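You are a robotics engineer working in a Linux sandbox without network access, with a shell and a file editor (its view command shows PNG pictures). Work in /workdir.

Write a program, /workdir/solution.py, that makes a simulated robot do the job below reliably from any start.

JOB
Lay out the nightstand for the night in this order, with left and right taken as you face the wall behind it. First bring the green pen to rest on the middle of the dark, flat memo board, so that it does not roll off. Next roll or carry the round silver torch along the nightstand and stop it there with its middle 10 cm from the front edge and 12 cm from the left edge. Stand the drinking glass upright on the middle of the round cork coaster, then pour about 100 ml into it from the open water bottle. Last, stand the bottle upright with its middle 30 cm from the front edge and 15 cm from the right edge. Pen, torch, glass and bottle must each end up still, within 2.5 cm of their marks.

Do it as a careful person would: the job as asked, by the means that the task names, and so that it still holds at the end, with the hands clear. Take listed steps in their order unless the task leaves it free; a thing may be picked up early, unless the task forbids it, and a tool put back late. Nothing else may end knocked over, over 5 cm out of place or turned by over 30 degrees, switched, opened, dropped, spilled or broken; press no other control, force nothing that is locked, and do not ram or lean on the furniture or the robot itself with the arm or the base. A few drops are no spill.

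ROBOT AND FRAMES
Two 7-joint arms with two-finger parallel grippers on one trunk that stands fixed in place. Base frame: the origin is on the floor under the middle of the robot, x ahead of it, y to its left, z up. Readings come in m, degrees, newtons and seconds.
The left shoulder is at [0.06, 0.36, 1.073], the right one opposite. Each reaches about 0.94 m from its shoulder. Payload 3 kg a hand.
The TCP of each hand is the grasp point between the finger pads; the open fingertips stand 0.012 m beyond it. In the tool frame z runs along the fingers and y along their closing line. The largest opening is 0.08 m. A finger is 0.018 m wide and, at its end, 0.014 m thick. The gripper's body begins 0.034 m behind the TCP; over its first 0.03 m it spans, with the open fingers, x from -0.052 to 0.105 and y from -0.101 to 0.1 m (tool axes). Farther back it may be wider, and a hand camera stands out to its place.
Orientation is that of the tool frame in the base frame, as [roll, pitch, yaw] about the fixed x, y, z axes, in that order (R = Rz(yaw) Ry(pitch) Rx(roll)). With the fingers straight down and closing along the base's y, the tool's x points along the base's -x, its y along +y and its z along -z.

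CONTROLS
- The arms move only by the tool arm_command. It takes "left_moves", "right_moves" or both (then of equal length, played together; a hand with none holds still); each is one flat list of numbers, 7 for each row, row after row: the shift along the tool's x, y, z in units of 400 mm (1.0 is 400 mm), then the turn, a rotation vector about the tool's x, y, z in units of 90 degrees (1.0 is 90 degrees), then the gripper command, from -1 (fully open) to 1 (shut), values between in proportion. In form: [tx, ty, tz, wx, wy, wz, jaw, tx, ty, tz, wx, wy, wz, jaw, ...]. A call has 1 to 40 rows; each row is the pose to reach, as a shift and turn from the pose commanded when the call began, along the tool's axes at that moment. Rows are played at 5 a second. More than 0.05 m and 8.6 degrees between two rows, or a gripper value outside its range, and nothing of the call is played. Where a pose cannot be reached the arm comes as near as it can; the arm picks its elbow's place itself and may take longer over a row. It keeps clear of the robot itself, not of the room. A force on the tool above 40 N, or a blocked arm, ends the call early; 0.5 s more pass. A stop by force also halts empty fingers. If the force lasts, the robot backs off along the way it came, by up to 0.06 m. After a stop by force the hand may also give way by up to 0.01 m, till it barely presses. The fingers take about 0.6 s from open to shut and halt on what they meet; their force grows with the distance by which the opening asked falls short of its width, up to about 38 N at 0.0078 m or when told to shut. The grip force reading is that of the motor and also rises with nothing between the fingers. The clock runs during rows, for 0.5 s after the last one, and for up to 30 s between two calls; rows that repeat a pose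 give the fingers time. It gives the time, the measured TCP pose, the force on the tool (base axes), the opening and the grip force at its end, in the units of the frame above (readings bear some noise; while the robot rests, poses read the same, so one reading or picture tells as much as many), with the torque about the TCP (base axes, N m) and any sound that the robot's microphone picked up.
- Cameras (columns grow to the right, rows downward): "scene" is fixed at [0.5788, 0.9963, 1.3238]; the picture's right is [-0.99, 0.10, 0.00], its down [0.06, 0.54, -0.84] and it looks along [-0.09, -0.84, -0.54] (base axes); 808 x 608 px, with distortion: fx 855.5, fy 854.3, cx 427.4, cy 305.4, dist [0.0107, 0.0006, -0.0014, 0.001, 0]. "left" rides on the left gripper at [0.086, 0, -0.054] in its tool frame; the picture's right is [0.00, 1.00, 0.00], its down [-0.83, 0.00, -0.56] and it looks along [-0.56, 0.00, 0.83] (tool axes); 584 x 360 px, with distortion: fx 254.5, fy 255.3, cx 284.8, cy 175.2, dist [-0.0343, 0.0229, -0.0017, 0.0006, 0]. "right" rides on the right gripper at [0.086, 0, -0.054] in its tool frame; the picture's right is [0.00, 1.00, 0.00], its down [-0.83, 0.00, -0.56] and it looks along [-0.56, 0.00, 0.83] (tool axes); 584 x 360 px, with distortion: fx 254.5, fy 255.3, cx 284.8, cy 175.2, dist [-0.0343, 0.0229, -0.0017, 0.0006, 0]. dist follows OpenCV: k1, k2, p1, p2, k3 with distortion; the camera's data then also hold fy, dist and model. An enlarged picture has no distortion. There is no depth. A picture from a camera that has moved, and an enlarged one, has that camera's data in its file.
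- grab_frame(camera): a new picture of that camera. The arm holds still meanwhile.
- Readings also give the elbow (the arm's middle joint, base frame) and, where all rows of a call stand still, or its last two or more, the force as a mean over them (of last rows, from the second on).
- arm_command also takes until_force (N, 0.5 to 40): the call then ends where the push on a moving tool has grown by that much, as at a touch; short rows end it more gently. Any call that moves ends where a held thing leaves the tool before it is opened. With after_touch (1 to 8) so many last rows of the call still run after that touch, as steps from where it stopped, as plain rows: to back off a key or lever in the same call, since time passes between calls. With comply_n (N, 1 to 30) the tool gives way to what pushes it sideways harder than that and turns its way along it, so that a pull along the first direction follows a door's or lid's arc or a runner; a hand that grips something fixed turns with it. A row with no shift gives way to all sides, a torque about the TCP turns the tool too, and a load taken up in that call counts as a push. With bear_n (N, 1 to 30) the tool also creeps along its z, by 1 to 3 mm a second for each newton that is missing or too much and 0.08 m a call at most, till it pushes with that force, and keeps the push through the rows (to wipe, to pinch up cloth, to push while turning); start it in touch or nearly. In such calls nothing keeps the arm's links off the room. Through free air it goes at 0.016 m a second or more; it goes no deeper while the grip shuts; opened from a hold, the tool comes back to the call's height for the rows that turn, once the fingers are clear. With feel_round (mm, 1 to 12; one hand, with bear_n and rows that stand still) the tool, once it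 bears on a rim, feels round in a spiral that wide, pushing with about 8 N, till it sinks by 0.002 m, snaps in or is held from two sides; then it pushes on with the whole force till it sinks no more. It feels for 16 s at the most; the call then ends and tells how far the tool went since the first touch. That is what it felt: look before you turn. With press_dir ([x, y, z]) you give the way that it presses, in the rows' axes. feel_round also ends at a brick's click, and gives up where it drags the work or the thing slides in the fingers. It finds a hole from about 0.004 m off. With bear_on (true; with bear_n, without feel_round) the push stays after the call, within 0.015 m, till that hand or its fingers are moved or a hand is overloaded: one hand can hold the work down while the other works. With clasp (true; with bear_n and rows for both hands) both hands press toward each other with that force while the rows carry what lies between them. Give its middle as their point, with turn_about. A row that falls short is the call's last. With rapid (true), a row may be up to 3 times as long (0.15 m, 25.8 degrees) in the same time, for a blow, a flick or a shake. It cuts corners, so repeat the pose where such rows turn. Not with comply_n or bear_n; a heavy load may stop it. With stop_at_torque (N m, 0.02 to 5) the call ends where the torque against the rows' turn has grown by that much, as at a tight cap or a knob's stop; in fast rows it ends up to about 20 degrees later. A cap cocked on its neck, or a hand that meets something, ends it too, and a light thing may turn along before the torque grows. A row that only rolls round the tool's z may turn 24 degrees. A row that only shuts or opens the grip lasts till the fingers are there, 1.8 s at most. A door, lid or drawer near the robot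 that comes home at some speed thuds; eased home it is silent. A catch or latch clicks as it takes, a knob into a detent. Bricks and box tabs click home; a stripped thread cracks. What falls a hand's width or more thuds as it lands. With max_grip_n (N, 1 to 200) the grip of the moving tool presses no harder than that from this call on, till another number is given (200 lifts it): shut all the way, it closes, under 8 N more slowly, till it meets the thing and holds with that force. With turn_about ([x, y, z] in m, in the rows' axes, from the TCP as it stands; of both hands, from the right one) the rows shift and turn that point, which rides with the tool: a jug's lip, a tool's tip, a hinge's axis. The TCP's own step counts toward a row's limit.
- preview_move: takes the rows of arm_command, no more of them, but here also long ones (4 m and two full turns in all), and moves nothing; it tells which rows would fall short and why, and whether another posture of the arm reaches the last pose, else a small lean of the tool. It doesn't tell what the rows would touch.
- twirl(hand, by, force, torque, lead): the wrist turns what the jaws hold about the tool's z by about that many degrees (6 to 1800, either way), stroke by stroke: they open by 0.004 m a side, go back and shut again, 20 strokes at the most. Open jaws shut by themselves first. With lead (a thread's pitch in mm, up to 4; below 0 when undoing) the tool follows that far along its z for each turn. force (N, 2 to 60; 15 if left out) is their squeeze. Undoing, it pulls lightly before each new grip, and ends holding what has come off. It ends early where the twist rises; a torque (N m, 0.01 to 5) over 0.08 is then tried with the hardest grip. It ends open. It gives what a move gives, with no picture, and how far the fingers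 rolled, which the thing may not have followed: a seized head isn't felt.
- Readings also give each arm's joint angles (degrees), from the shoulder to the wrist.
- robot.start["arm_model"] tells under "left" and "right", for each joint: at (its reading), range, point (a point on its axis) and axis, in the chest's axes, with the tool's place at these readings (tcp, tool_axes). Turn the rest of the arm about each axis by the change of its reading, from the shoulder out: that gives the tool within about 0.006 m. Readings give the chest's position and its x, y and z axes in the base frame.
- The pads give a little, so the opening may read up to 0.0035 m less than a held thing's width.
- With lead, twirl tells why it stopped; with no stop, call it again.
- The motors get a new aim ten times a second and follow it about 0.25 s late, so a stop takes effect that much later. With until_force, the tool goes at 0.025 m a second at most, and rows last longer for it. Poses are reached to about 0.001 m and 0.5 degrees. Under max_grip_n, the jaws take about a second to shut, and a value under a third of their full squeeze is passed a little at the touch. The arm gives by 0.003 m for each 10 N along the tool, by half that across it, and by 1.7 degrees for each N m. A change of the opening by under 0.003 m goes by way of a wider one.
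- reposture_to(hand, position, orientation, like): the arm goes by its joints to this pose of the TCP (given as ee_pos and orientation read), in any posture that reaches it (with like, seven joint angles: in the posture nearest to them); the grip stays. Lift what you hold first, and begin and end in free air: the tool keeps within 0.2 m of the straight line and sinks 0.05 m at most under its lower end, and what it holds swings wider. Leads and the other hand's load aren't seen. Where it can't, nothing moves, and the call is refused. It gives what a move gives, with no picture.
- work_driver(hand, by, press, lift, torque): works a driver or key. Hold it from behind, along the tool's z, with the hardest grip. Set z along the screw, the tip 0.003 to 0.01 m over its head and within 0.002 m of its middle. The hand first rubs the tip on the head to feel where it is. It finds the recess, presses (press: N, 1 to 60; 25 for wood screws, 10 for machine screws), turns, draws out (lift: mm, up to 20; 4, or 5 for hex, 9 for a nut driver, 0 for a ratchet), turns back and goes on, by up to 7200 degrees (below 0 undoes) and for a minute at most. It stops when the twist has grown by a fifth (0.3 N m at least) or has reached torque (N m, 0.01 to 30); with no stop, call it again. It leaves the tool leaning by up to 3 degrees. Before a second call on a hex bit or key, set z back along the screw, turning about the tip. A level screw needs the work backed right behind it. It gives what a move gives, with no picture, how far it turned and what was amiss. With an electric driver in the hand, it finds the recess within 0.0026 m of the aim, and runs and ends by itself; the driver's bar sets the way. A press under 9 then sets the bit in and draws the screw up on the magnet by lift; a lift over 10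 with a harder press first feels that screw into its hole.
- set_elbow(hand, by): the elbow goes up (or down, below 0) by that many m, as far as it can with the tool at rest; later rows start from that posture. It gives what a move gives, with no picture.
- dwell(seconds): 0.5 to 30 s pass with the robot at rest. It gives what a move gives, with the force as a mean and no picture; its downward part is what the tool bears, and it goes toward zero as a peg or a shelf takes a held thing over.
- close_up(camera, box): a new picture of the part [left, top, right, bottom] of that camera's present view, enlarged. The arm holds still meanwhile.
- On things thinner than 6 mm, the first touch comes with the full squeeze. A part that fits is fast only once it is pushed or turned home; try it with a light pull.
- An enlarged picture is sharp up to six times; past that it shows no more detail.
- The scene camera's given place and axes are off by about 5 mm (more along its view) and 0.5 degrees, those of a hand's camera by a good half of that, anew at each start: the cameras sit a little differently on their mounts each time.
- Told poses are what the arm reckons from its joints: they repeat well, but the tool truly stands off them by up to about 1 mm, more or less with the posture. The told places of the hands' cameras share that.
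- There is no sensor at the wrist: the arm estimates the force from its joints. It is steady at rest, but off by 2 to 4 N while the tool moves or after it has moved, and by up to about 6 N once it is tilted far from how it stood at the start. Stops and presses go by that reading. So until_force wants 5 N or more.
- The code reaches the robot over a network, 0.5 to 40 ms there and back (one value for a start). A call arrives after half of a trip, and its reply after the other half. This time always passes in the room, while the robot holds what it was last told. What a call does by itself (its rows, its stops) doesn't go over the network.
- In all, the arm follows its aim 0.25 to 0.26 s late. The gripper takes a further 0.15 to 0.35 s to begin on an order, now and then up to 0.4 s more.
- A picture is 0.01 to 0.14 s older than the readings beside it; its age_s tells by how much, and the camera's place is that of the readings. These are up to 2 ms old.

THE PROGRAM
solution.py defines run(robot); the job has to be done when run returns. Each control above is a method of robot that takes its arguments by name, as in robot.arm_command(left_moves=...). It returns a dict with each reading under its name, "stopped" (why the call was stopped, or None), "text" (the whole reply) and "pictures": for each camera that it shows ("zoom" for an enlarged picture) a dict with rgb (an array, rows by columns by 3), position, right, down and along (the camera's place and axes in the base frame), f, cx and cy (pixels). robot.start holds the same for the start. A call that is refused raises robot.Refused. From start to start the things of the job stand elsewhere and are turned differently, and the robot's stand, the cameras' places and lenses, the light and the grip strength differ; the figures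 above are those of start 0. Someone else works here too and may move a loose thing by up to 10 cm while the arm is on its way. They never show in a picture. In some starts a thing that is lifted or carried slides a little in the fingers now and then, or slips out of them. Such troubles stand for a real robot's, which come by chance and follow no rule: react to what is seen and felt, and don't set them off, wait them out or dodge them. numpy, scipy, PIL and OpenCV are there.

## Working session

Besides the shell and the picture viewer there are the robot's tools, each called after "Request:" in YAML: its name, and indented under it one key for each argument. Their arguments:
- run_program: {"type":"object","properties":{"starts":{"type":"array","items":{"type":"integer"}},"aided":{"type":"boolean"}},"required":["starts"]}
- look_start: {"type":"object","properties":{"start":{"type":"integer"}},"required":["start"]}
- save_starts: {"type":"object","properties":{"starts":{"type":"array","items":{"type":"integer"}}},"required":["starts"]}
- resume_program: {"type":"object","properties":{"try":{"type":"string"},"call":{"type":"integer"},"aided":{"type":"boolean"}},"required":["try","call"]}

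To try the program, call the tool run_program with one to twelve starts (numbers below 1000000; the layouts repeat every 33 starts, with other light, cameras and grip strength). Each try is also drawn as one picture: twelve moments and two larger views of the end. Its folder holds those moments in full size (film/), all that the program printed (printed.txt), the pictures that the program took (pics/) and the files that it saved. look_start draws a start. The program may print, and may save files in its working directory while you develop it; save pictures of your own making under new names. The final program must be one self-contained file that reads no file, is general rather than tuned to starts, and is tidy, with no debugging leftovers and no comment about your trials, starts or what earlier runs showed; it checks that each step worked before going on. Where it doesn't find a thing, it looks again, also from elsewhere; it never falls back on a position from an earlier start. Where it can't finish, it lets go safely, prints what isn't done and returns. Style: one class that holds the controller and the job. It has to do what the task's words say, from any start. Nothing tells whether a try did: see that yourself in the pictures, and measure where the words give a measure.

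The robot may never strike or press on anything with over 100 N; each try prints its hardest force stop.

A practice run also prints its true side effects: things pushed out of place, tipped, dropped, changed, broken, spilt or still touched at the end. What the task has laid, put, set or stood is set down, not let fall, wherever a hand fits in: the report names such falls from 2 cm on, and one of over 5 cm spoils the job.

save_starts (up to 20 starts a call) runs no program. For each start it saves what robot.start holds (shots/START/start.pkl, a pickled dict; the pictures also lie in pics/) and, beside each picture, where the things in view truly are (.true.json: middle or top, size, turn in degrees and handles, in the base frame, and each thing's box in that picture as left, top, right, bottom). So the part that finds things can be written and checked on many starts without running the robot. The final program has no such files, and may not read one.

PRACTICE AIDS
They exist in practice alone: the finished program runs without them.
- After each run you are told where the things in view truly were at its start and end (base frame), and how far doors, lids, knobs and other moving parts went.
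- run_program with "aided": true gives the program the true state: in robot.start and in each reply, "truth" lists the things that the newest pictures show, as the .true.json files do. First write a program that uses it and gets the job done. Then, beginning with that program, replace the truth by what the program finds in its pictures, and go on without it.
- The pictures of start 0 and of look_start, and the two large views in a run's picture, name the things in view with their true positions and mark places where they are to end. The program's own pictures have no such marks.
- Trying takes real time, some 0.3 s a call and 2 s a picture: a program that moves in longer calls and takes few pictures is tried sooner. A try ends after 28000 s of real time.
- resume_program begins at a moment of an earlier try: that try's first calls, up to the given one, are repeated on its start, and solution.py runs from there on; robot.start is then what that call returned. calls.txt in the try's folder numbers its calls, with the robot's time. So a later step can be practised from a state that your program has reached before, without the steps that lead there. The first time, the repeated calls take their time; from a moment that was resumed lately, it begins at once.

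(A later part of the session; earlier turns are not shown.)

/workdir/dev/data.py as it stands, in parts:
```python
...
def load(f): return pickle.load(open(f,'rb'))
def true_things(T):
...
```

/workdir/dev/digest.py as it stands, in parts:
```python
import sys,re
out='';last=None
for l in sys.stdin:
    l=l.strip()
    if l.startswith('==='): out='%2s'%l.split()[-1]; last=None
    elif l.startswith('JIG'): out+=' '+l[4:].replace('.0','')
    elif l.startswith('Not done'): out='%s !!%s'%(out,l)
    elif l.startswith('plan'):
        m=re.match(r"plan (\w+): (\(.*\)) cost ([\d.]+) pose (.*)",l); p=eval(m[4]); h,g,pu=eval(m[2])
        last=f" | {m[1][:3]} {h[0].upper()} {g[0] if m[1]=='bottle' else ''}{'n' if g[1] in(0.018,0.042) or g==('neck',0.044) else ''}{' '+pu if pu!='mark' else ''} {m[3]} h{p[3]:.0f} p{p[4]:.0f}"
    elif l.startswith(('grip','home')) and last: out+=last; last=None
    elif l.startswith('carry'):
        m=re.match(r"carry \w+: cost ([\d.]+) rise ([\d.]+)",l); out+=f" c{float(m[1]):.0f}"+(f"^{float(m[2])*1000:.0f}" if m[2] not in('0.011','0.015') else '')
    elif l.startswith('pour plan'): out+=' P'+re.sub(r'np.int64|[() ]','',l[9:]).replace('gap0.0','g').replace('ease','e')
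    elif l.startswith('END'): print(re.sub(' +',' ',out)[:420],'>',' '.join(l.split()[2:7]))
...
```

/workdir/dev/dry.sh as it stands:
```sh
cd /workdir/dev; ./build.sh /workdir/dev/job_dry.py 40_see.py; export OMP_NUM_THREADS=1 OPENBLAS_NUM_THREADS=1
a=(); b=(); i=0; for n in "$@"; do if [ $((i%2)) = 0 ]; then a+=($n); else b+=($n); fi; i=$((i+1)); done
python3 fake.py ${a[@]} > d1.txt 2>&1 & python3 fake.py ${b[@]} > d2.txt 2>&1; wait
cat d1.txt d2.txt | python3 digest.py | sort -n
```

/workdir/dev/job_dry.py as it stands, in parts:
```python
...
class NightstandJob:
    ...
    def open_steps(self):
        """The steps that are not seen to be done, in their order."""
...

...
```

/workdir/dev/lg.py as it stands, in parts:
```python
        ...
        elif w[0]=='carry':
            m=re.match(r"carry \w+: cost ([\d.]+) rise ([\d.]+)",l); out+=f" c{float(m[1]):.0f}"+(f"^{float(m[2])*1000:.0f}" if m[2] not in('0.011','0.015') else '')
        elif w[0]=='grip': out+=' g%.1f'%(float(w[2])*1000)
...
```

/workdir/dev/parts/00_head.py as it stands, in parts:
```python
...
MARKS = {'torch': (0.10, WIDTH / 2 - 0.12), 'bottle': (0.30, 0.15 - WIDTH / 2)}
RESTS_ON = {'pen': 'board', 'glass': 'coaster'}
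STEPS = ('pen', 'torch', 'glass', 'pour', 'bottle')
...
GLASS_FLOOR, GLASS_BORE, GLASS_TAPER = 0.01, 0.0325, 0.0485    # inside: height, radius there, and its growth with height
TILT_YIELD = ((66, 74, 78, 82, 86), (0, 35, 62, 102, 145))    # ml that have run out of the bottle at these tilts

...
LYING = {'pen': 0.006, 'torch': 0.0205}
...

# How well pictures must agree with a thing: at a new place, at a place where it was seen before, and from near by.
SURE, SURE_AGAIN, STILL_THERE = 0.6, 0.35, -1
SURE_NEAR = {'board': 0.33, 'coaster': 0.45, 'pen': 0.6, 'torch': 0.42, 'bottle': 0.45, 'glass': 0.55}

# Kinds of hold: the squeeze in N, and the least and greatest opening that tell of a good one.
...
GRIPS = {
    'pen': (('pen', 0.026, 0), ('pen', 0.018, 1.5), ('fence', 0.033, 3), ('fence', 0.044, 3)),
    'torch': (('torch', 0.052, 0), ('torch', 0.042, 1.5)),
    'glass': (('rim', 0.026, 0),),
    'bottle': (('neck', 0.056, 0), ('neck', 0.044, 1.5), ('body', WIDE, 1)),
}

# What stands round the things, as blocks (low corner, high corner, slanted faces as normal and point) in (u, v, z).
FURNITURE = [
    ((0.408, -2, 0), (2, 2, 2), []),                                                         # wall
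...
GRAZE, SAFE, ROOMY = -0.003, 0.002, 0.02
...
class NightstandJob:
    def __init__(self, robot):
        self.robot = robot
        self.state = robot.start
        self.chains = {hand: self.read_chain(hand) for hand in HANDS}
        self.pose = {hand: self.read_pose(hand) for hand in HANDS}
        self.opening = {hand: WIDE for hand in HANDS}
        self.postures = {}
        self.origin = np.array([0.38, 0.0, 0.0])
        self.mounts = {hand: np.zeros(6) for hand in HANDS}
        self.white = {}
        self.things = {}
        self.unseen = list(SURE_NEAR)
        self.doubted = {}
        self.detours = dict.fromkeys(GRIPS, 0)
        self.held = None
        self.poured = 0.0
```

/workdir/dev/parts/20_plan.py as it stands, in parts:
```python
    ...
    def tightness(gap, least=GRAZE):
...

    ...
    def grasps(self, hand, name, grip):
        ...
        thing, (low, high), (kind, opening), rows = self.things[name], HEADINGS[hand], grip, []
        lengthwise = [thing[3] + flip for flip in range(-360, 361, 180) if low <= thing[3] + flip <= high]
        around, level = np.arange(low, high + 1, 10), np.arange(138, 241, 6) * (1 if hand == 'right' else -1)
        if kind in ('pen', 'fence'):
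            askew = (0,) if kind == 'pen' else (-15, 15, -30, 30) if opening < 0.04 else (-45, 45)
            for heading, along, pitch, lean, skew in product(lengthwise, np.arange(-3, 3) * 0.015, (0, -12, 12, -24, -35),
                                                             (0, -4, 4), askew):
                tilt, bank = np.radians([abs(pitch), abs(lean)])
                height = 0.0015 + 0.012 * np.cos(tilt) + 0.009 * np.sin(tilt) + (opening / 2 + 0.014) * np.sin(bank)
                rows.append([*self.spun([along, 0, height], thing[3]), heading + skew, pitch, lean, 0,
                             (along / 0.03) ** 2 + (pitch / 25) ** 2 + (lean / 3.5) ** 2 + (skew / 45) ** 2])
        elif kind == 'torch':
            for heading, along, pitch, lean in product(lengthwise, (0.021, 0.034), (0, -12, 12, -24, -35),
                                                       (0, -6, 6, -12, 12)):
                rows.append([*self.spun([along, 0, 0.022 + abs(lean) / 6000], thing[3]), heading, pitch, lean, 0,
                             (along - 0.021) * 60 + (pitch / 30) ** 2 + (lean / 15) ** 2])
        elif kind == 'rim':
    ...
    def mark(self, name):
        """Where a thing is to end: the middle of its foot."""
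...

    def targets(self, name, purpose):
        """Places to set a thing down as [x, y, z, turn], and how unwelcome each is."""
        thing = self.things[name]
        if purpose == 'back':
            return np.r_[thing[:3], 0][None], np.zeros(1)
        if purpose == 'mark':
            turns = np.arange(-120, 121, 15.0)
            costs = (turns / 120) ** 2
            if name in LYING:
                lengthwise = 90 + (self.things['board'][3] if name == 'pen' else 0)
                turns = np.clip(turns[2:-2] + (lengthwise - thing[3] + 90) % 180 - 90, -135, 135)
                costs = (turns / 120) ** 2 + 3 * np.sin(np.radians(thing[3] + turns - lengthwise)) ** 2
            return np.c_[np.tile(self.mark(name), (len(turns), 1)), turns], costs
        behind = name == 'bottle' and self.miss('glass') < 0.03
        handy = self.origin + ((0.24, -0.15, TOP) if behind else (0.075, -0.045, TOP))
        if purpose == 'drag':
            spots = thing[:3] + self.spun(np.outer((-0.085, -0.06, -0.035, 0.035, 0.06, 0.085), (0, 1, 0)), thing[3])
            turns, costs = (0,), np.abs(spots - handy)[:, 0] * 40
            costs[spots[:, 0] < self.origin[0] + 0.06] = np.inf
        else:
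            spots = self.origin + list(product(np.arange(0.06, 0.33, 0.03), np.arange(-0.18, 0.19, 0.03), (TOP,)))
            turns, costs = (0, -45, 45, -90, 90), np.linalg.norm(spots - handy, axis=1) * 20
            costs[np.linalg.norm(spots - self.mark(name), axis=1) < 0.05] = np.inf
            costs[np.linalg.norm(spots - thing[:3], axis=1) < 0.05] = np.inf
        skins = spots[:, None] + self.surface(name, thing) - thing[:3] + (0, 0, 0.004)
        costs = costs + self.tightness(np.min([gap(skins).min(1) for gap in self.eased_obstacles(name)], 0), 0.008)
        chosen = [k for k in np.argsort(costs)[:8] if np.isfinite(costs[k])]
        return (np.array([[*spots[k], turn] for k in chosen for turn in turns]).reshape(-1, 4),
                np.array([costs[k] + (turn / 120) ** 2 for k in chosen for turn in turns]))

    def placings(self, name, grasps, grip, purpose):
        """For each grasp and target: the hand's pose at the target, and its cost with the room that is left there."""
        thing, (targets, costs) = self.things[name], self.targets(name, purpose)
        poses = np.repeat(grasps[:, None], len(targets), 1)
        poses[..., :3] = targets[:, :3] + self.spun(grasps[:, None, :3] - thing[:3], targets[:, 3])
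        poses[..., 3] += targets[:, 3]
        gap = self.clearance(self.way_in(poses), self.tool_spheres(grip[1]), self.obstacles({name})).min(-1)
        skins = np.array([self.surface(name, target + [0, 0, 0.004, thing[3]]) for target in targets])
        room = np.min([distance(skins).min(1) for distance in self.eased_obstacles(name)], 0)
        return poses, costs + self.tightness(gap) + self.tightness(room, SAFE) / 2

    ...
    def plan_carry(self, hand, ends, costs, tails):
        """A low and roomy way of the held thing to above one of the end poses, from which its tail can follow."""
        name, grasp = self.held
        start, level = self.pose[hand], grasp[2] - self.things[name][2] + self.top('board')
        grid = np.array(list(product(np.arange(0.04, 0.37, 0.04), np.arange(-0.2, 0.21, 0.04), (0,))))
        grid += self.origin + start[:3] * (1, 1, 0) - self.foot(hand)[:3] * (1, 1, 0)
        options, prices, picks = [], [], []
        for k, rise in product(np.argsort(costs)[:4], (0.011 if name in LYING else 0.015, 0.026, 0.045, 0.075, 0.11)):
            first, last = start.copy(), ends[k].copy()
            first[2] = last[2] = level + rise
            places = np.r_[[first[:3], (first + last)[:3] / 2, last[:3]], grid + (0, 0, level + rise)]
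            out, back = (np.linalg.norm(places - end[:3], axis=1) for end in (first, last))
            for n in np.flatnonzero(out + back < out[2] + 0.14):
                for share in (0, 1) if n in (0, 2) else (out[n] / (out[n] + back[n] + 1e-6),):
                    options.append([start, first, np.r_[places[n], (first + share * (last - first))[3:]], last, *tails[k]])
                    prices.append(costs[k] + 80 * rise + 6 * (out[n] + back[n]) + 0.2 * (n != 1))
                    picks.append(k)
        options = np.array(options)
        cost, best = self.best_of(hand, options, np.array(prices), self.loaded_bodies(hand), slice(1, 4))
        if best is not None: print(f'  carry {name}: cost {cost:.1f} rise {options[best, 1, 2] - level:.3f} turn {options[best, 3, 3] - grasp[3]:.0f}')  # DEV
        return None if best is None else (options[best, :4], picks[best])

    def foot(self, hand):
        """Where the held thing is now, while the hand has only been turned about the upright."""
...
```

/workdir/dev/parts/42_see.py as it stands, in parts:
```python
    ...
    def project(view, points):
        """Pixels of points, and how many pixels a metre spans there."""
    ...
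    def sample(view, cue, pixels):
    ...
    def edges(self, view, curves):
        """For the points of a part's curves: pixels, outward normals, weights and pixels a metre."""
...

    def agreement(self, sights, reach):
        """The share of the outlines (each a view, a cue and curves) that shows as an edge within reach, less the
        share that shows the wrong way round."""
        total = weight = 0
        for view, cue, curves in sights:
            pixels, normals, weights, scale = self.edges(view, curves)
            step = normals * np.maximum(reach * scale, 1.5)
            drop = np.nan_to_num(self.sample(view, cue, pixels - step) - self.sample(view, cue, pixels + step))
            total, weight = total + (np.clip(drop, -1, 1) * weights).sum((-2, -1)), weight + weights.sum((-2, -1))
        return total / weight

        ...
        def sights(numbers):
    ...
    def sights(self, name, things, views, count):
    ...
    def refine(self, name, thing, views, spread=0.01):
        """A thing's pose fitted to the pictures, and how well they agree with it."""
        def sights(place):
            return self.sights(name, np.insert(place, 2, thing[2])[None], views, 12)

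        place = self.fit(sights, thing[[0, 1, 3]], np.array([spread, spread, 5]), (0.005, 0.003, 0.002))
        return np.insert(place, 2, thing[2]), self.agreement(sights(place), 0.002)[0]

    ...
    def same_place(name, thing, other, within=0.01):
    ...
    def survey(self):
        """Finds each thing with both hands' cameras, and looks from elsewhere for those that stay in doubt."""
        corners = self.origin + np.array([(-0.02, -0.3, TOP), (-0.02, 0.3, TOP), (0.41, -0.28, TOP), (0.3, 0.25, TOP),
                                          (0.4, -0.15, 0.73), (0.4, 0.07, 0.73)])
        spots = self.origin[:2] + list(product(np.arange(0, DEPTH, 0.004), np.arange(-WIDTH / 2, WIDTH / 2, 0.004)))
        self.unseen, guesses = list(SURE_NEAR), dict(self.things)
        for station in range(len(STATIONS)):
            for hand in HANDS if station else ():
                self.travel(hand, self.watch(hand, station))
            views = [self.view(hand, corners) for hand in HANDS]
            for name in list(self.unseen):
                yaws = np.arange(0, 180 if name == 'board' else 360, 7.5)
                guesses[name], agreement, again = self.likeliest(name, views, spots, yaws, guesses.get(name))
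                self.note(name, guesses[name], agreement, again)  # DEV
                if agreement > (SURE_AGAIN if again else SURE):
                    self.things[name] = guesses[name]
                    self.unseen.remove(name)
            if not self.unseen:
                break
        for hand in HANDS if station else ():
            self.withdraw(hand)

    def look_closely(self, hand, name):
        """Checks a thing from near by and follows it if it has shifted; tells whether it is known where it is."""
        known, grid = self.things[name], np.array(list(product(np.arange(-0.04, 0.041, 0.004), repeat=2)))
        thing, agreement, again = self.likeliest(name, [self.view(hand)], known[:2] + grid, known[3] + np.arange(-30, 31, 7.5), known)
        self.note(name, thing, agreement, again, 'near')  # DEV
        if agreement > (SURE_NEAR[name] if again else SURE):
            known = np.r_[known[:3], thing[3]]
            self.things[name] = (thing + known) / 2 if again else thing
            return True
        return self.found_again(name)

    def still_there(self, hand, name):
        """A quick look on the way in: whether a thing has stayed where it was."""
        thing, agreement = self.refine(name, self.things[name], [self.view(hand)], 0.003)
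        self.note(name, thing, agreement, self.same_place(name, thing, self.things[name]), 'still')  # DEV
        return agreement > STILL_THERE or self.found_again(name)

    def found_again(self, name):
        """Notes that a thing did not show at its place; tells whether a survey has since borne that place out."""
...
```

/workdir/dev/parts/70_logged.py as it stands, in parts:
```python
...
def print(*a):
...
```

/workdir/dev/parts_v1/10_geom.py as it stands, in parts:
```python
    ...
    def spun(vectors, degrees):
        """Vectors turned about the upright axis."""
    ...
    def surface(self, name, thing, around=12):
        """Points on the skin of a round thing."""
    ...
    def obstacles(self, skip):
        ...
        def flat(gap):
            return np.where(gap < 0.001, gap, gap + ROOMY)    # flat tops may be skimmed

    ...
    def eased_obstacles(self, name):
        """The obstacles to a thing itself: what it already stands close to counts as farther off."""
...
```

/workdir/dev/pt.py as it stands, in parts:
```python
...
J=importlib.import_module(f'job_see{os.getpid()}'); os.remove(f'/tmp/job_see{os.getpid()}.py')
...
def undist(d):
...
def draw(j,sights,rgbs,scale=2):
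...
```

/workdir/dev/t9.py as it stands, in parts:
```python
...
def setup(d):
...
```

```bash
cd /workdir/dev; cp -r parts parts_v2; python3 - <<'E'
import re
p='parts/20_plan.py'; s=open(p).read()
s=s.replace("""        skins = spots[:, None] + self.surface(name, thing) - thing[:3] + (0, 0, 0.004)
        costs = costs + self.tightness(np.min([gap(skins).min(1) for gap in self.eased_obstacles(name)], 0), 0.008)
""","""        skins = spots[:, None] + self.surface(name, thing) - thing[:3] + (0, 0, 0.004)
        costs = costs + self.tightness(np.min([gap(skins).min(1) for gap in self.eased_obstacles(name)], 0), 0.008)
        costs = costs + self.hindrance(name, skins)
""")
s=s.replace("""    def placings(self, name, grasps, grip, purpose):""","""    def hindrance(self, name, skins):
        \"\"\"How much a thing, put aside so, would stand in the way of those that go to their marks before it.\"\"\"
        costs = np.zeros(len(skins))
        for other in set(STEPS[:STEPS.index(name)]) & set(GRIPS) & set(self.open_steps()):
            lane = np.linspace(self.things[other][:2], self.mark(other)[:2], 12)
            gaps = np.linalg.norm(skins[..., None, :2] - lane, axis=-1).min((1, 2))
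            costs += 150 * np.maximum(0.08 - gaps, 0)
        return costs

    def placings(self, name, grasps, grip, purpose):""")
s=s.replace("""(0.011 if name in LYING else 0.015, 0.026, 0.045, 0.075, 0.11)""","""(LEAST_RISE[name], 0.026, 0.04, 0.075, 0.11)""")
s=s.replace("""            for n in np.flatnonzero(out + back < out[2] + 0.14):""","""            for n in np.flatnonzero(out + back < out[2] + 0.2):""")
s=s.replace("""prices.append(costs[k] + 80 * rise + 6 * (out[n] + back[n]) + 0.2 * (n != 1))""","""prices.append(costs[k] + 400 * rise + 6 * (out[n] + back[n]) + brink[n] + 0.2 * (n != 1))""")
s=s.replace("""        grid += self.origin + start[:3] * (1, 1, 0) - self.foot(hand)[:3] * (1, 1, 0)
""","""        brink = np.r_[0, 0, 0, 40 * np.maximum(0.08 - grid[:, 0], 0)]
        grid += self.origin + start[:3] * (1, 1, 0) - self.foot(hand)[:3] * (1, 1, 0)
""")
s=s.replace("height = 0.0015 + 0.012 * np.cos(tilt)","height = 0.0008 + 0.012 * np.cos(tilt)")
open(p,'w').write(s)
p='parts/10_geom.py'; s=open(p).read()
s=s.replace("np.where(gap < 0.001, gap, gap + ROOMY)","np.where(gap < 0.0004, gap, gap + ROOMY)")
open(p,'w').write(s)
p='parts/00_head.py'; s=open(p).read()
s=s.replace("""
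# What stands round the things""","""LEAST_RISE = {'pen': 0.006, 'torch': 0.009, 'glass': 0.012, 'bottle': 0.012}    # carried this high over the board's top

# What stands round the things""")
s=s.replace("TILT_YIELD = ((66, 74, 78, 82, 86), (0, 35, 62, 102, 145))","TILT_YIELD = ((66, 71, 75, 79, 82, 86), (0, 24, 42, 72, 102, 145))")
open(p,'w').write(s)
p='digest.py'; s=open(p).read()
s=s.replace("if m[2] not in('0.011','0.015')","if float(m[2])>0.016")
open(p,'w').write(s)
p='lg.py'; s=open(p).read()
s=s.replace("if m[2] not in('0.011','0.015')","if float(m[2])>0.016")
open(p,'w').write(s)
E
sed -n '/^GRIPS/,/^FURN/p' parts/00_head.py; time bash dry.sh $(seq 0 32) > all.txt; sed -E 's/ h-?[0-9]+ p-?[0-9]+//g; s/ P\[[^ ]*//' all.txt
```

```text
GRIPS = {
    'pen': (('pen', 0.026, 0), ('pen', 0.018, 1.5), ('fence', 0.033, 3), ('fence', 0.044, 3)),
    'torch': (('torch', 0.052, 0), ('torch', 0.042, 1.5)),
    'glass': (('rim', 0.026, 0),),
    'bottle': (('neck', 0.056, 0), ('neck', 0.044, 1.5), ('body', WIDE, 1)),
}
LEAST_RISE = {'pen': 0.006, 'torch': 0.009, 'glass': 0.012, 'bottle': 0.012}    # carried this high over the board's top

# What stands round the things, as blocks (low corner, high corner, slanted faces as normal and point) in (u, v, z).
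FURNITURE = [
 0 | pen R 0.2 c5 | tor L 0.7 c6 | gla L 0.4 c6 | bot R body 6.2 c12 c11 > [] sim 137 cpu 9
 1 | pen L 0.9 c4 | tor R 0.7 c5 | gla L 0.0 c6 | bot R body 3.4 c12 c10 > [] sim 132 cpu 7
 2 | pen L drag 5.2 | pen L 1.9 c5 | tor L 0.7 c4 | gla L 0.4 c6 | bot R body 2.8 c14^26 c12^26 > [] sim 160 cpu 12
 3 | pen L n 6.3 c6 | tor R 0.7 c5 | gla R 4.1 c9 | bot R body 5.4 c14^26 c12^26 > [] sim 141 cpu 12
 4 | pen L 1.1 c6 | tor L 0.7 c6 | gla L 0.0 c6 | bot R neck aside 6.6 c6 | bot R body 3.4 c13^26 c12^26 > [] sim 157 cpu 12
 5 | pen L 1.0 c4 | tor L 0.7 c4 | gla L 0.3 c6 | bot R neck aside 6.6 c6 | bot R body 3.3 c8 c7 > [] sim 159 cpu 12
 6 | pen L 1.8 c6 | tor R 0.7 c5 | gla R 0.1 c6 | bot R body 5.3 c15^26 c12^26 > [] sim 138 cpu 7
 7 | pen L 1.1 c5 | tor R 1.0 c6 | gla R 6.9 c8 | bot R body 4.2 c14^26 c12^26 > [] sim 141 cpu 9
 8 | pen L 0.0 c4 | tor R 1.0 c7 | gla R 7.6 c12 | bot R body 2.3 c14^26 c12^26 > [] sim 138 cpu 8
 9 | pen L 1.4 c9 | tor L 0.7 c4 | gla L 0.3 c6 | bot L neck aside 6.6 c6 | bot R body 3.4 c10 c8 > [] sim 158 cpu 17
10 | pen R 2.2 c7 | tor R 0.7 c5 | gla R 0.0 c6 | bot R body 2.3 c14^26 c12^26 > [] sim 141 cpu 10
11 | pen L 2.3 c6 | tor L 0.7 c4 | gla R 0.3 c6 | bot L neck aside 7.2 c6 | bot R body 5.9 c9 c6 > [] sim 159 cpu 14
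12 | pen R 0.2 c5 | tor R 0.8 c6 | gla R 0.0 c6 | bot R body 2.6 c14 c12^26 > [] sim 139 cpu 11
13 | pen L 0.5 c5 | tor R 0.8 c6 | gla R 0.3 c6 | bot L neck aside 7.1 c6 | bot R body 3.3 c14^26 c13^26 > [] sim 166 cpu 12
14 | pen L 0.0 c5 | tor L 0.7 c5 | gla R 14.5 c14 | bot L neck aside 6.3 c6 | bot R body 2.1 c14^26 c12^26 > [] sim 160 cpu 15
15 | pen R 2.0 c4 | tor L 0.7 c4 | gla R 0.0 c6 | bot R body 2.3 c10 c6 > [] sim 131 cpu 9
16 | pen R 0.2 c5 | tor L 0.7 c6 | gla L 0.3 c6 | bot L neck aside 6.5 c6 | bot R body 3.4 c13^26 c12^26 > [] sim 164 cpu 11
17 | pen R 0.6 c6 | tor L 1.0 c6 | gla L 0.0 c6 | bot L neck aside 6.0 c6 | bot R body 3.3 c8 c7 > [] sim 152 cpu 9
18 | pen L n 10.1 c20^40 | tor L 0.7 c4 | gla L 0.0 c6 | bot L neck aside 8.4 c7 | bot R body 3.7 c8 c8 > [] sim 158 cpu 19
19 | pen L 1.9 c8 | tor R 1.1 c7 | gla L 0.0 c10 | bot L neck aside 6.1 c6 | bot R body 3.3 c13^26 c12^26 > [] sim 161 cpu 10
20 | pen L 0.2 c5 | tor R 1.0 c7 | gla R 1.0 c7 | bot R body 4.7 c15^26 c12^26 > [] sim 151 cpu 8
21 | pen L n 6.9 c6 | tor L 0.7 c4 | gla R 0.0 c6 | bot R neck aside 7.1 c6 | bot R body 3.3 c14^26 c13^26 > [] sim 154 cpu 36
22 | pen L 4.5 c8 | tor L 0.7 c4 | gla R 0.3 c6 | bot L neck aside 6.1 c6 | bot R body 3.4 c9 c7 > [] sim 157 cpu 14
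23 | pen R n 4.3 c19^40 | tor L 0.7 c4 | gla R 0.0 c6 | bot R body 4.7 c15^26 c13^26 > [] sim 148 cpu 15
24 | pen R n 10.7 c7 | tor R 0.7 c5 | gla R 0.0 c6 | bot R body 3.8 c18^26 c15^26 > [] sim 142 cpu 17
25 | pen L 0.0 c4 | tor R 0.7 c6 | gla R 1.1 c7 | bot R neck aside 16.0 c12 | bot R body 1.4 c14 c12 > [] sim 177 cpu 10
26 | pen L drag 7.2 | pen L 3.3 c6 | tor R 0.7 c4 | gla L 0.3 c6 | bot R body 3.1 c10 c7 > [] sim 158 cpu 14
27 | pen R 3.1 c5 | tor R 0.8 c6 | gla R 1.4 c6 | bot L neck aside 7.1 c6 | bot R body 3.4 c12 c10 > [] sim 160 cpu 13
28 | pen L 0.5 c4 | tor R 0.7 c5 | bot R neck aside 7.0 c7 | gla L 3.3 c8 | bot R body 2.2 c7 c12^26 > [] sim 169 cpu 9
29 | pen R 3.7 c5 | tor L 0.7 c4 | gla R 0.3 c6 | bot R body 4.7 c15^26 c11 > [] sim 140 cpu 10
30 | pen R 1.0 c6 | tor R 0.7 c5 | gla R 0.0 c6 | bot R body 6.0 c14^26 c12^26 > [] sim 139 cpu 13
31 | pen L drag 10.5 | pen L 1.9 c6 | tor R 0.7 c5 | gla L 0.0 c6 | bot R body 2.2 c14^26 c12^26 > [] sim 161 cpu 12
32 | pen L n 8.4 c7 | tor R 0.7 c4 | gla L 0.3 c6 | bot R neck aside 6.6 c6 | bot R body 5.9 c9 c8 > [] sim 153 cpu 17
real	3m36.757s
user	6m52.660s
sys	0m2.472s
```

```bash
cd /workdir/dev; sed -i "s/LEAST_RISE = {'pen': 0.006, 'torch': 0.009, 'glass': 0.012, 'bottle': 0.012}/LEAST_RISE = {'pen': 0.006, 'torch': 0.011, 'glass': 0.015, 'bottle': 0.015}/" parts/00_head.py; cat data.py; cat > t10.py <<'E'
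from t9 import *
import collections
def agree(j,sights,reach,out):
    total=weight=0
    for view,cue,curves in sights:
        pixels,normals,weights,scale=j.edges(view,curves)
        step=normals*np.maximum(reach*scale,1.5)
        drop=j.sample(view,cue,pixels-step)-j.sample(view,cue,pixels+step)
        weights=weights*np.where(np.isnan(drop),out,1)
        total,weight=total+(np.clip(np.nan_to_num(drop),-1,1)*weights).sum((-2,-1)),weight+weights.sum((-2,-1))
    return (total/weight)[0]
rng=np.random.default_rng(0); R=collections.defaultdict(list)
for f in sorted(glob.glob('/workdir/runs/01[01]*/p*_near_*')+glob.glob('/workdir/runs/01[01]*/p*_still_*')):
    d=load(f); j=setup(d); v=view(j,d); kind,name=d['tag'].split('_')
    T=true_things(d['truth'])[1].get(name); known=j.things[name]
    if T is not None and np.linalg.norm(T[:2]-known[:2])>0.015: print('moved',f[-40:]); moved=True
    else: moved=False
    def q(th,sp):
        t,_=j.refine(name,th,[v],sp); s=j.sights(name,t[None],[v],12); return [agree(j,s,0.002,o) for o in (1,0.25)]
    sp=0.003 if kind=='still' else 0.01
    a=q(known,sp); b=[]
    if moved: print(np.round(a,2).tolist()); continue
    for k in range(4):
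        ang=rng.uniform(0,6.3); r=rng.uniform(0.025,0.08); b.append(q(known+[r*np.cos(ang),r*np.sin(ang),0,0],sp))
    key=d['tag']+('_look' if name=='glass' and d['held'] and d['held'][0]=='bottle' else '')+('_body' if name=='bottle' and d['pose'][d['camera']][4]<-50 else '')
    R[key].append((a,b))
for key,l in sorted(R.items()):
    A=np.array([a for a,b in l]); B=np.concatenate([b for a,b in l])
    for o in(0,1): print(key,len(l),'true',np.round(np.sort(A[:,o])[:7]*100).astype(int).tolist(),'false',np.round(np.sort(B[:,o])[::-1][:8]*100).astype(int).tolist(),'med',int(100*np.median(B[:,o])))
E
python3 t10.py
```

```text
import pickle,glob,numpy as np
NM={'pen':'pen','torch':'torch','memo board':'board','coaster':'coaster','tumbler':'glass','water bottle':'bottle'}
def load(f): return pickle.load(open(f,'rb'))
def true_things(T):
    th={};o=None
    for t in T or []:
        p=t.get('centre',t.get('top'))
        if t['name']=='nightstand top': o=np.array([p[0]-0.2,p[1]-0.0014,0])
        n=NM.get(t['name'])
        if n:
            yaw={'pen':t['yaw']+180,'torch':t['yaw']+180,'board':t['yaw']}.get(n,0)
            th[n]=np.array([p[0],p[1],max(t['foot_top_z'][0],0.55),(yaw+180)%360-180.])
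    return o,th
moved uns/011_start124/p018_still_pen_left.pkl
[-0.02, -0.02]
moved uns/011_start124/p019_still_pen_left.pkl
[-0.02, -0.02]
near_board 9 true [27, 31, 36, 41, 45, 46, 49] false [22, 14, 12, 11, 8, 7, 7, 6] med 1
near_board 9 true [33, 40, 44, 51, 53, 56, 61] false [36, 23, 15, 12, 9, 9, 9, 8] med 2
near_bottle 4 true [67, 78, 79, 100] false [37, 16, 15, 8, 2, 0, 0, -1] med 0
near_bottle 4 true [87, 93, 94, 100] false [46, 22, 15, 11, 2, 0, 0, -1] med -1
near_bottle_body 15 true [87, 94, 95, 95, 95, 97, 97] false [28, 18, 17, 17, 13, 10, 10, 9] med 3
near_bottle_body 15 true [87, 94, 95, 95, 95, 97, 97] false [28, 18, 17, 17, 13, 10, 10, 10] med 3
near_coaster 8 true [63, 63, 67, 73, 76, 78, 78] false [30, 5, 4, 3, 3, 3, 2, 2] med 0
near_coaster 8 true [73, 74, 74, 75, 76, 78, 78] false [34, 9, 8, 6, 4, 3, 3, 2] med 0
near_glass 8 true [88, 89, 92, 97, 99, 100, 100] false [23, 22, 15, 11, 8, 7, 4, 4] med 1
near_glass 8 true [88, 89, 92, 97, 99, 100, 100] false [23, 22, 22, 13, 10, 7, 6, 5] med 1
near_glass_look 14 true [34, 35, 47, 49, 50, 51, 52] false [40, 39, 24, 23, 23, 22, 22, 21] med 5
near_glass_look 14 true [34, 35, 47, 49, 50, 51, 52] false [40, 39, 24, 23, 23, 22, 22, 21] med 5
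near_pen 15 true [83, 88, 90, 90, 93, 94, 96] false [60, 55, 50, 47, 19, 19, 15, 15] med 0
near_pen 15 true [83, 88, 90, 93, 94, 96, 96] false [71, 66, 50, 47, 31, 19, 15, 15] med 0
near_torch 9 true [48, 61, 65, 67, 67, 69, 71] false [37, 29, 28, 21, 18, 17, 16, 15] med -1
near_torch 9 true [48, 67, 71, 74, 78, 81, 83] false [52, 39, 29, 29, 18, 18, 17, 16] med -1
still_bottle 6 true [74, 76, 79, 94, 99, 100] false [21, 21, 19, 17, 13, 12, 10, 9] med 2
still_bottle 6 true [85, 87, 94, 94, 99, 100] false [28, 27, 21, 17, 14, 14, 13, 13] med 3
still_bottle_body 33 true [20, 22, 22, 23, 23, 24, 27] false [24, 20, 18, 17, 16, 16, 16, 14] med 0
still_bottle_body 33 true [24, 28, 29, 30, 30, 30, 31] false [24, 23, 23, 21, 20, 19, 19, 16] med 0
still_glass 15 true [78, 81, 86, 88, 88, 88, 91] false [97, 43, 36, 36, 26, 24, 22, 17] med 3
still_glass 15 true [78, 81, 86, 88, 88, 92, 92] false [97, 46, 40, 36, 29, 28, 24, 22] med 3
still_pen 25 true [53, 63, 65, 72, 72, 73, 73] false [59, 57, 55, 39, 27, 27, 26, 24] med 1
still_pen 25 true [65, 65, 69, 72, 72, 73, 73] false [73, 68, 62, 39, 39, 39, 28, 26] med 1
still_torch 18 true [33, 44, 48, 50, 51, 54, 55] false [42, 29, 29, 26, 23, 20, 18, 16] med 2
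still_torch 18 true [45, 52, 54, 62, 68, 70, 74] false [55, 43, 41, 39, 33, 32, 25, 24] med 3
```

```bash
cd /workdir/dev; cat > t11.py <<'E'
from t9 import *
import cv2
ims=[]
for f in sorted(glob.glob('/workdir/runs/01[01]*/p*_near_glass*')):
    d=load(f)
    if not(d['held'] and d['held'][0]=='bottle'): continue
    j=setup(d); v=view(j,d); t,q=j.refine('glass',j.things['glass'],[v])
    s=j.sights('glass',t[None],[v],12); c=j.project(v,t[:3]+(0,0,.045))[0]
    per=[j.agreement([(v,'grey',s[0][2][:,[0,1,2,3]])],r)[0] for r in(0.002,0.003,0.004)]
    im=draw(j,s,{'left':undist(d)['rgb']},2)[0]; x,y=(c*2).astype(int); cue=cv2.resize(np.clip((v['cues']['grey']-1)*110,0,255).astype(np.uint8),None,fx=2,fy=2)
    crop=lambda a:cv2.copyMakeBorder(a,200,200,200,200,0)[y+200-110:y+200+110,x+200-100:x+200+100]
    ims.append(np.vstack([crop(im),np.dstack([crop(cue)]*3)])); print(f[-36:],np.round(np.array(per)*100),v['f'],d['pic']['rgb'].shape)
ims=ims[:14]; cv2.imwrite('m1.png',np.vstack([np.hstack(ims[:7]),np.hstack(ims[7:14])])[...,::-1])
E
python3 t11.py
```

```text
10_start110/p022_near_glass_left.pkl [60. 64. 67.] 251.9 (359, 584, 3)
10_start111/p025_near_glass_left.pkl [56. 58. 58.] 251.9 (359, 584, 3)
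10_start111/p033_near_glass_left.pkl [58. 59. 59.] 251.9 (359, 584, 3)
10_start112/p027_near_glass_left.pkl [55. 56. 56.] 251.9 (359, 584, 3)
11_start113/p037_near_glass_left.pkl [52. 55. 57.] 251.9 (359, 584, 3)
11_start113/p044_near_glass_left.pkl [55. 58. 61.] 251.9 (359, 584, 3)
11_start123/p031_near_glass_left.pkl [49. 51. 52.] 251.9 (359, 584, 3)
11_start123/p038_near_glass_left.pkl [47. 49. 50.] 251.9 (359, 584, 3)
11_start124/p052_near_glass_left.pkl [35. 38. 40.] 251.9 (359, 584, 3)
11_start124/p059_near_glass_left.pkl [34. 36. 39.] 251.9 (359, 584, 3)
11_start125/p037_near_glass_left.pkl [51. 53. 53.] 251.9 (359, 584, 3)
11_start125/p044_near_glass_left.pkl [50. 52. 52.] 251.9 (359, 584, 3)
11_start127/p037_near_glass_left.pkl [53. 54. 55.] 251.9 (359, 584, 3)
11_start127/p044_near_glass_left.pkl [57. 58. 58.] 251.9 (359, 584, 3)
```

View /workdir/dev/m1.png

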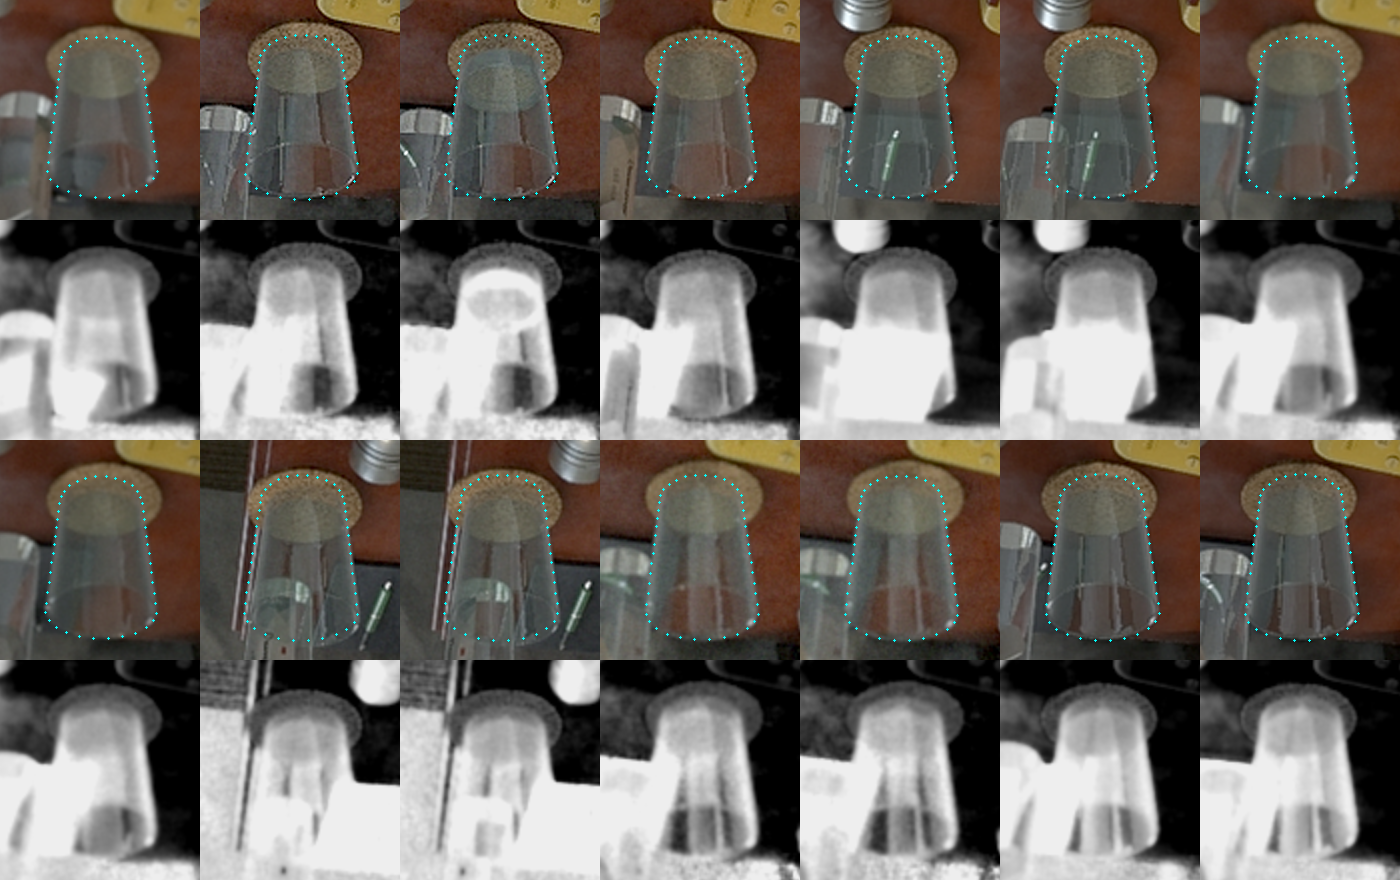

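```bash
cd /workdir/dev; python3 - <<'E'
p='parts/00_head.py'; s=open(p).read()
s=s.replace("""# How well pictures must agree with a thing: at a new place, at a place where it was seen before, and from near by.
SURE, SURE_AGAIN, STILL_THERE = 0.6, 0.35, -1
SURE_NEAR = {'board': 0.33, 'coaster': 0.45, 'pen': 0.6, 'torch': 0.42, 'bottle': 0.45, 'glass': 0.55}
""","""# How well pictures must agree with a thing: at a new place, at a place where it was seen before, and on the way in.
SURE, SURE_AGAIN = 0.6, 0.28
STILL_THERE = {'pen': 0.35, 'torch': 0.25, 'glass': 0.45, 'bottle': 0.14}
""")
s=s.replace("RESTS_ON = {","THINGS = ('board', 'coaster', 'pen', 'torch', 'bottle', 'glass')\nRESTS_ON = {")
open(p,'w').write(s)
p='parts/10_geom.py'; s=open(p).read()
s=s.replace("list(SURE_NEAR)","list(THINGS)")
open(p,'w').write(s)
p='parts/42_see.py'; s=open(p).read()
s=s.replace("list(SURE_NEAR)","list(THINGS)").replace("(SURE_NEAR[name] if again else SURE)","(SURE_AGAIN if again else SURE)")
s=s.replace('''    def agreement(self, sights, reach):
        """The share of the outlines (each a view, a cue and curves) that shows as an edge within reach, less the
        share that shows the wrong way round."""''','''    def agreement(self, sights, reach, outside=1):
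        """The share of the outlines (each a view, a cue and curves) that shows as an edge within reach, less the
        share that shows the wrong way round. What lies outside the pictures counts with the given weight."""''')
s=s.replace("""            drop = np.nan_to_num(self.sample(view, cue, pixels - step) - self.sample(view, cue, pixels + step))
            total, weight = total + (np.clip(drop, -1, 1) * weights).sum((-2, -1)), weight + weights.sum((-2, -1))
""","""            drop = self.sample(view, cue, pixels - step) - self.sample(view, cue, pixels + step)
            total = total + (np.nan_to_num(drop).clip(-1, 1) * weights).sum((-2, -1))
            weight = weight + (np.where(np.isnan(drop), outside, 1) * weights).sum((-2, -1))
""")
s=s.replace("self.agreement(sights(place), 0.002)[0]","self.agreement(sights(place), 0.002, 0.25)[0]")
s=s.replace("""        return agreement > STILL_THERE or self.found_again(name)""","""        return agreement > STILL_THERE[name] and self.same_place(name, thing, self.things[name], 0.02) or self.found_again(name)""")
open(p,'w').write(s)
E
cat > t12.py <<'E'
from t9 import *
import cv2
ims=[]
for f in sorted(glob.glob('/workdir/runs/011*/p*water*')):
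    d=load(f); j=setup(d); v=view(j,d)
    foot=j.refine('glass',j.things['glass'],[v],0.003)[0][:3]; depths=np.arange(0.0,0.065,0.00025); radii=J.GLASS_BORE+J.GLASS_TAPER*depths
    x,y,_=v['place']-foot; wall=np.c_[radii,0*depths,0.01+depths][:,None]; S=[]
    for side,cue in((0,'near water'),(180,'far water')):
        S.append(j.sample(v,cue,j.project(v,foot+j.spun(wall,np.degrees(np.arctan2(y,x))+side+np.linspace(-50,50,60)))[0]))
    out=f[-28:-15]; k,s=10,6
    dr=[np.nan_to_num(a[:-2*k]-a[2*k:]).mean(1) for a in S];V=1e6*np.pi*(radii[k:-k]**3-J.GLASS_BORE**3)/(3*J.GLASS_TAPER)
    for e in(dr[0]+np.minimum(*dr),dr[0],dr[1]):
        e=gf(e,s); out+=' | %3.0f %3.0f %3.0f'%(V[e.argmax()],e.max()*1000,e[np.abs(V-V[e.argmax()])>22].max()*1000)
    print(out,'tilt %.1f'%np.hypot(*d['pose']['right'][5:]))
    if '113' in f or '124' in f: ims.append(cv2.resize((255*(d['pic']['rgb']/255.)**0.7).astype(np.uint8),(280,360)))
cv2.imwrite('m1.png',np.vstack([np.hstack(ims[:5]),np.hstack(ims[5:10])])[...,::-1])
E
python3 t12.py
```

```text
Traceback (most recent call last):
  File "/workdir/dev/t12.py", line 5, in <module>
    d=load(f); j=setup(d); v=view(j,d)
                 ~~~~~^^^
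  File "/workdir/dev/t9.py", line 4, in setup
    j=job(); j.origin=d['origin']; j.things=d['things']; j.mounts=d['mounts']; j.white=d['white']; return j
  File "/workdir/dev/pt.py", line 8, in job
    def job(): return J.NightstandJob(R0)
                      ~~~~~~~~~~~~~~~^^^^
  File "/tmp/job_see4934.py", line 120, in __init__
NameError: name 'SURE_NEAR' is not defined
```

View /workdir/dev/m1.png

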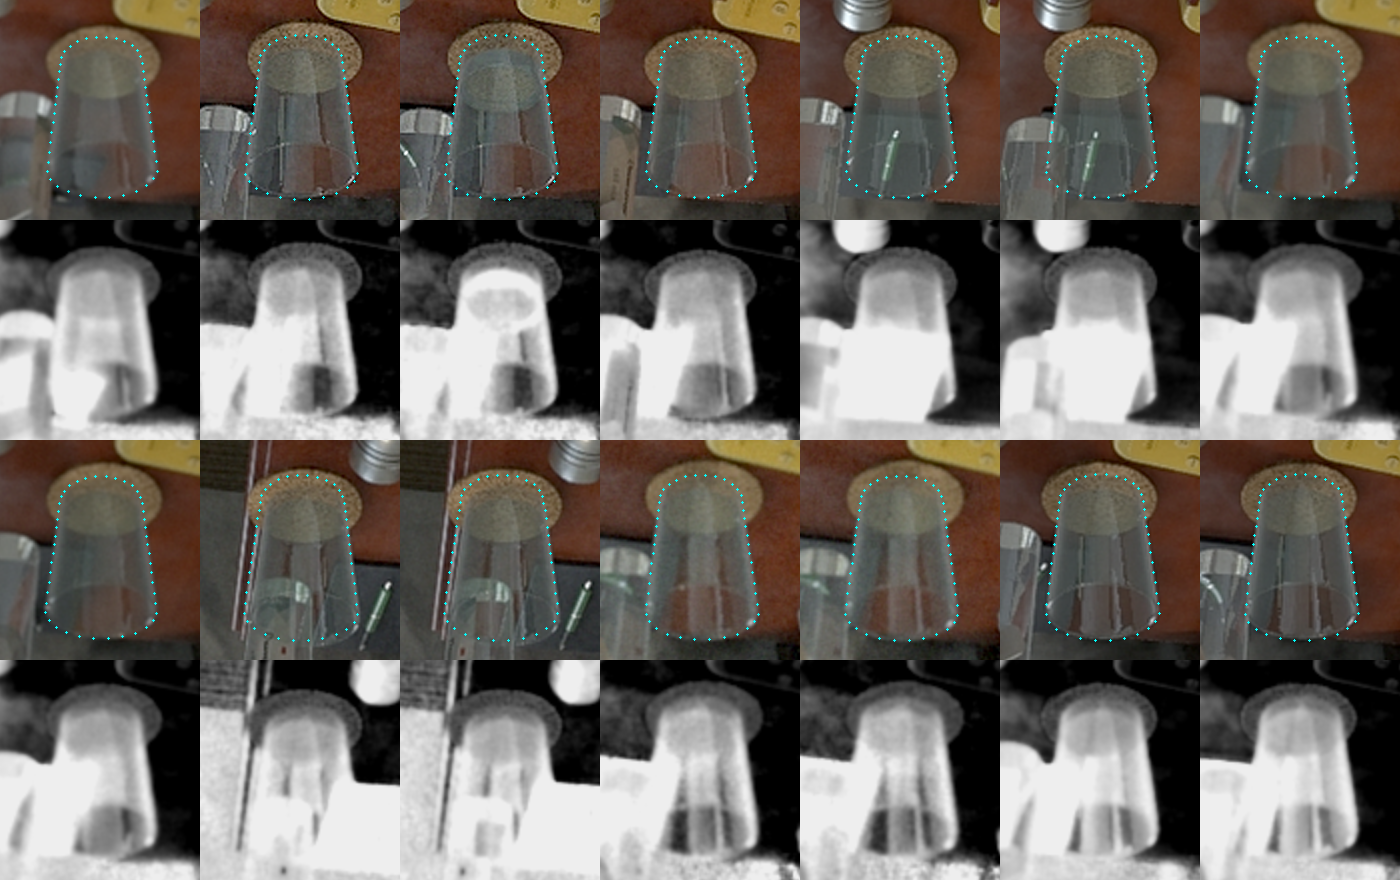

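```bash
cd /workdir/dev; sed -i 's/list(SURE_NEAR)/list(THINGS)/' parts/00_head.py; grep -n SURE_NEAR parts/*; python3 t12.py
```

```text
start113/p045 |  26  73 -10 |  23  54  13 |  28  24   5 tilt 71.0
start113/p046 |  41  35   1 |  42  43  20 | 182  10   9 tilt 75.0
start113/p047 |  65  20  15 |  75  39  10 | 150  16  15 tilt 79.0
start113/p048 | 209  11   8 | 100  37   9 | 174  10   7 tilt 81.5
start113/p049 |  97  42   4 |  99  67   5 | 150  10   7 tilt 0.0
start123/p039 |  23  64   5 |  23  55   8 | 155  60  30 tilt 71.0
start123/p040 |  43  92   9 |  42  50   9 | 155  59  43 tilt 75.0
start123/p041 |  79  64  14 |  83  46  11 | 154  63  26 tilt 79.0
start123/p042 | 100  65  13 |  94  40  15 | 155  58  40 tilt 80.9
start123/p043 |  96 145  11 |  96  73   7 | 156  78  77 tilt 0.0
start124/p060 |  23 110  17 |  23  57  14 |  24  85  34 tilt 71.0
start124/p061 |  43  77  19 |  41  40  20 |  44 123  43 tilt 75.0
start124/p062 |  73  73  29 |  75  38  20 |  70 122  44 tilt 79.0
start124/p063 | 101  66  18 | 105  39  11 |  94 116  43 tilt 81.5
start124/p064 |  93  85   7 |  94  73  12 | 153  75  14 tilt 0.0
start125/p045 |  25 108  19 |  23  62  11 | 167  79  55 tilt 71.0
start125/p046 |  40 106  12 |  39  55   8 |  43  93  76 tilt 75.0
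start125/p047 |  71  65  31 |  71  32  18 |  71 115  73 tilt 79.0
start125/p048 |  98  76  17 |  96  42  10 | 105 139  74 tilt 81.6
start125/p049 | 100 122  19 | 100  61  11 | 101 162  70 tilt 0.0
start127/p045 |  23  80   7 |  23  48   6 | 156  67  33 tilt 71.0
start127/p046 |  43  77  12 |  42  40  10 | 156  68  59 tilt 75.0
start127/p047 |  70  80   2 |  70  40   6 | 156  65  56 tilt 79.0
start127/p048 | 102  82  10 | 104  43   6 | 157  66  57 tilt 81.7
start127/p049 | 100 118   3 | 100  61   3 | 156  67  63 tilt 0.0
```

```bash
cd /workdir/dev; sed -i "s#runs/011\*/p\*water#runs/01[01]*/p*water#; s/for e in(dr\[0\]+np.minimum(\*dr),dr\[0\],dr\[1\]):/for e in(dr[0],dr[0]+np.clip(dr[1],0,np.maximum(dr[0],0)),dr[0]+np.clip(dr[1],-0.01,np.maximum(dr[0],-0.01))\/2):/" t12.py; python3 t12.py | head -27
```

```text
start110/p023 |  23  44   6 |  22  75   9 |  22  59   7 tilt 70.0
start110/p024 |  33  49  10 |  35  81  13 |  35  64   9 tilt 74.0
start110/p025 |  61  39  10 |  61  78  14 |  61  58  12 tilt 78.0
start110/p026 |  96  41   9 |  96  81   9 |  96  61   5 tilt 81.6
start110/p027 | 116  30  20 | 115  58  27 | 115  44  24 tilt 82.0
start110/p028 | 109  56  12 | 109 112  14 | 109  84   9 tilt 0.0
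start111/p026 |  19  44   7 |  18  80   7 |  18  61   4 tilt 70.0
start111/p027 |  27  56   6 |  29  82   7 |  29  68   5 tilt 74.0
start111/p028 |  60  31  17 |  62  60  34 |  62  45  25 tilt 78.0
start111/p029 |  58  67  11 |  58 132  14 |  58  99  12 tilt 0.0
start111/p034 |  58  57   9 |  58 114  19 |  58  85  13 tilt 70.0
start111/p035 |  58  55   8 |  58 110  17 |  58  83  12 tilt 73.8
start111/p036 |  66  40  11 |  66  80  23 |  66  60  17 tilt 77.7
start111/p037 |  88  56  17 |  88 111  27 |  88  83  21 tilt 80.7
start111/p038 | 104  50  12 | 104  99  20 | 104  75  16 tilt 81.9
start111/p039 |  97  64   5 |  97 128  10 |  97  96   7 tilt 0.0
start112/p028 |  21  44  19 |  20  49  21 |  20  45  18 tilt 70.0
start112/p029 |  41  41  18 |  38  68  35 |  39  53  28 tilt 74.0
start112/p030 |  58  32  20 |  60  62  32 |  60  47  26 tilt 78.0
start112/p031 |  96  38  12 |  97  74  16 |  97  56  13 tilt 81.8
start112/p032 |  98  65   6 |  97 130  11 |  98  98   7 tilt 0.0
start113/p045 |  23  54  13 |  25  76  10 |  25  64   5 tilt 71.0
start113/p046 |  42  43  20 |  42  43  20 |  42  39  15 tilt 75.0
start113/p047 |  75  39  10 |  75  39  10 |  75  34   8 tilt 79.0
start113/p048 | 100  37   9 | 100  37  14 | 100  32  11 tilt 81.5
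start113/p049 |  99  67   5 |  99  67   7 |  99  62   5 tilt 0.0
start123/p039 |  23  55   8 |  23  66   8 |  23  60   7 tilt 71.0
```

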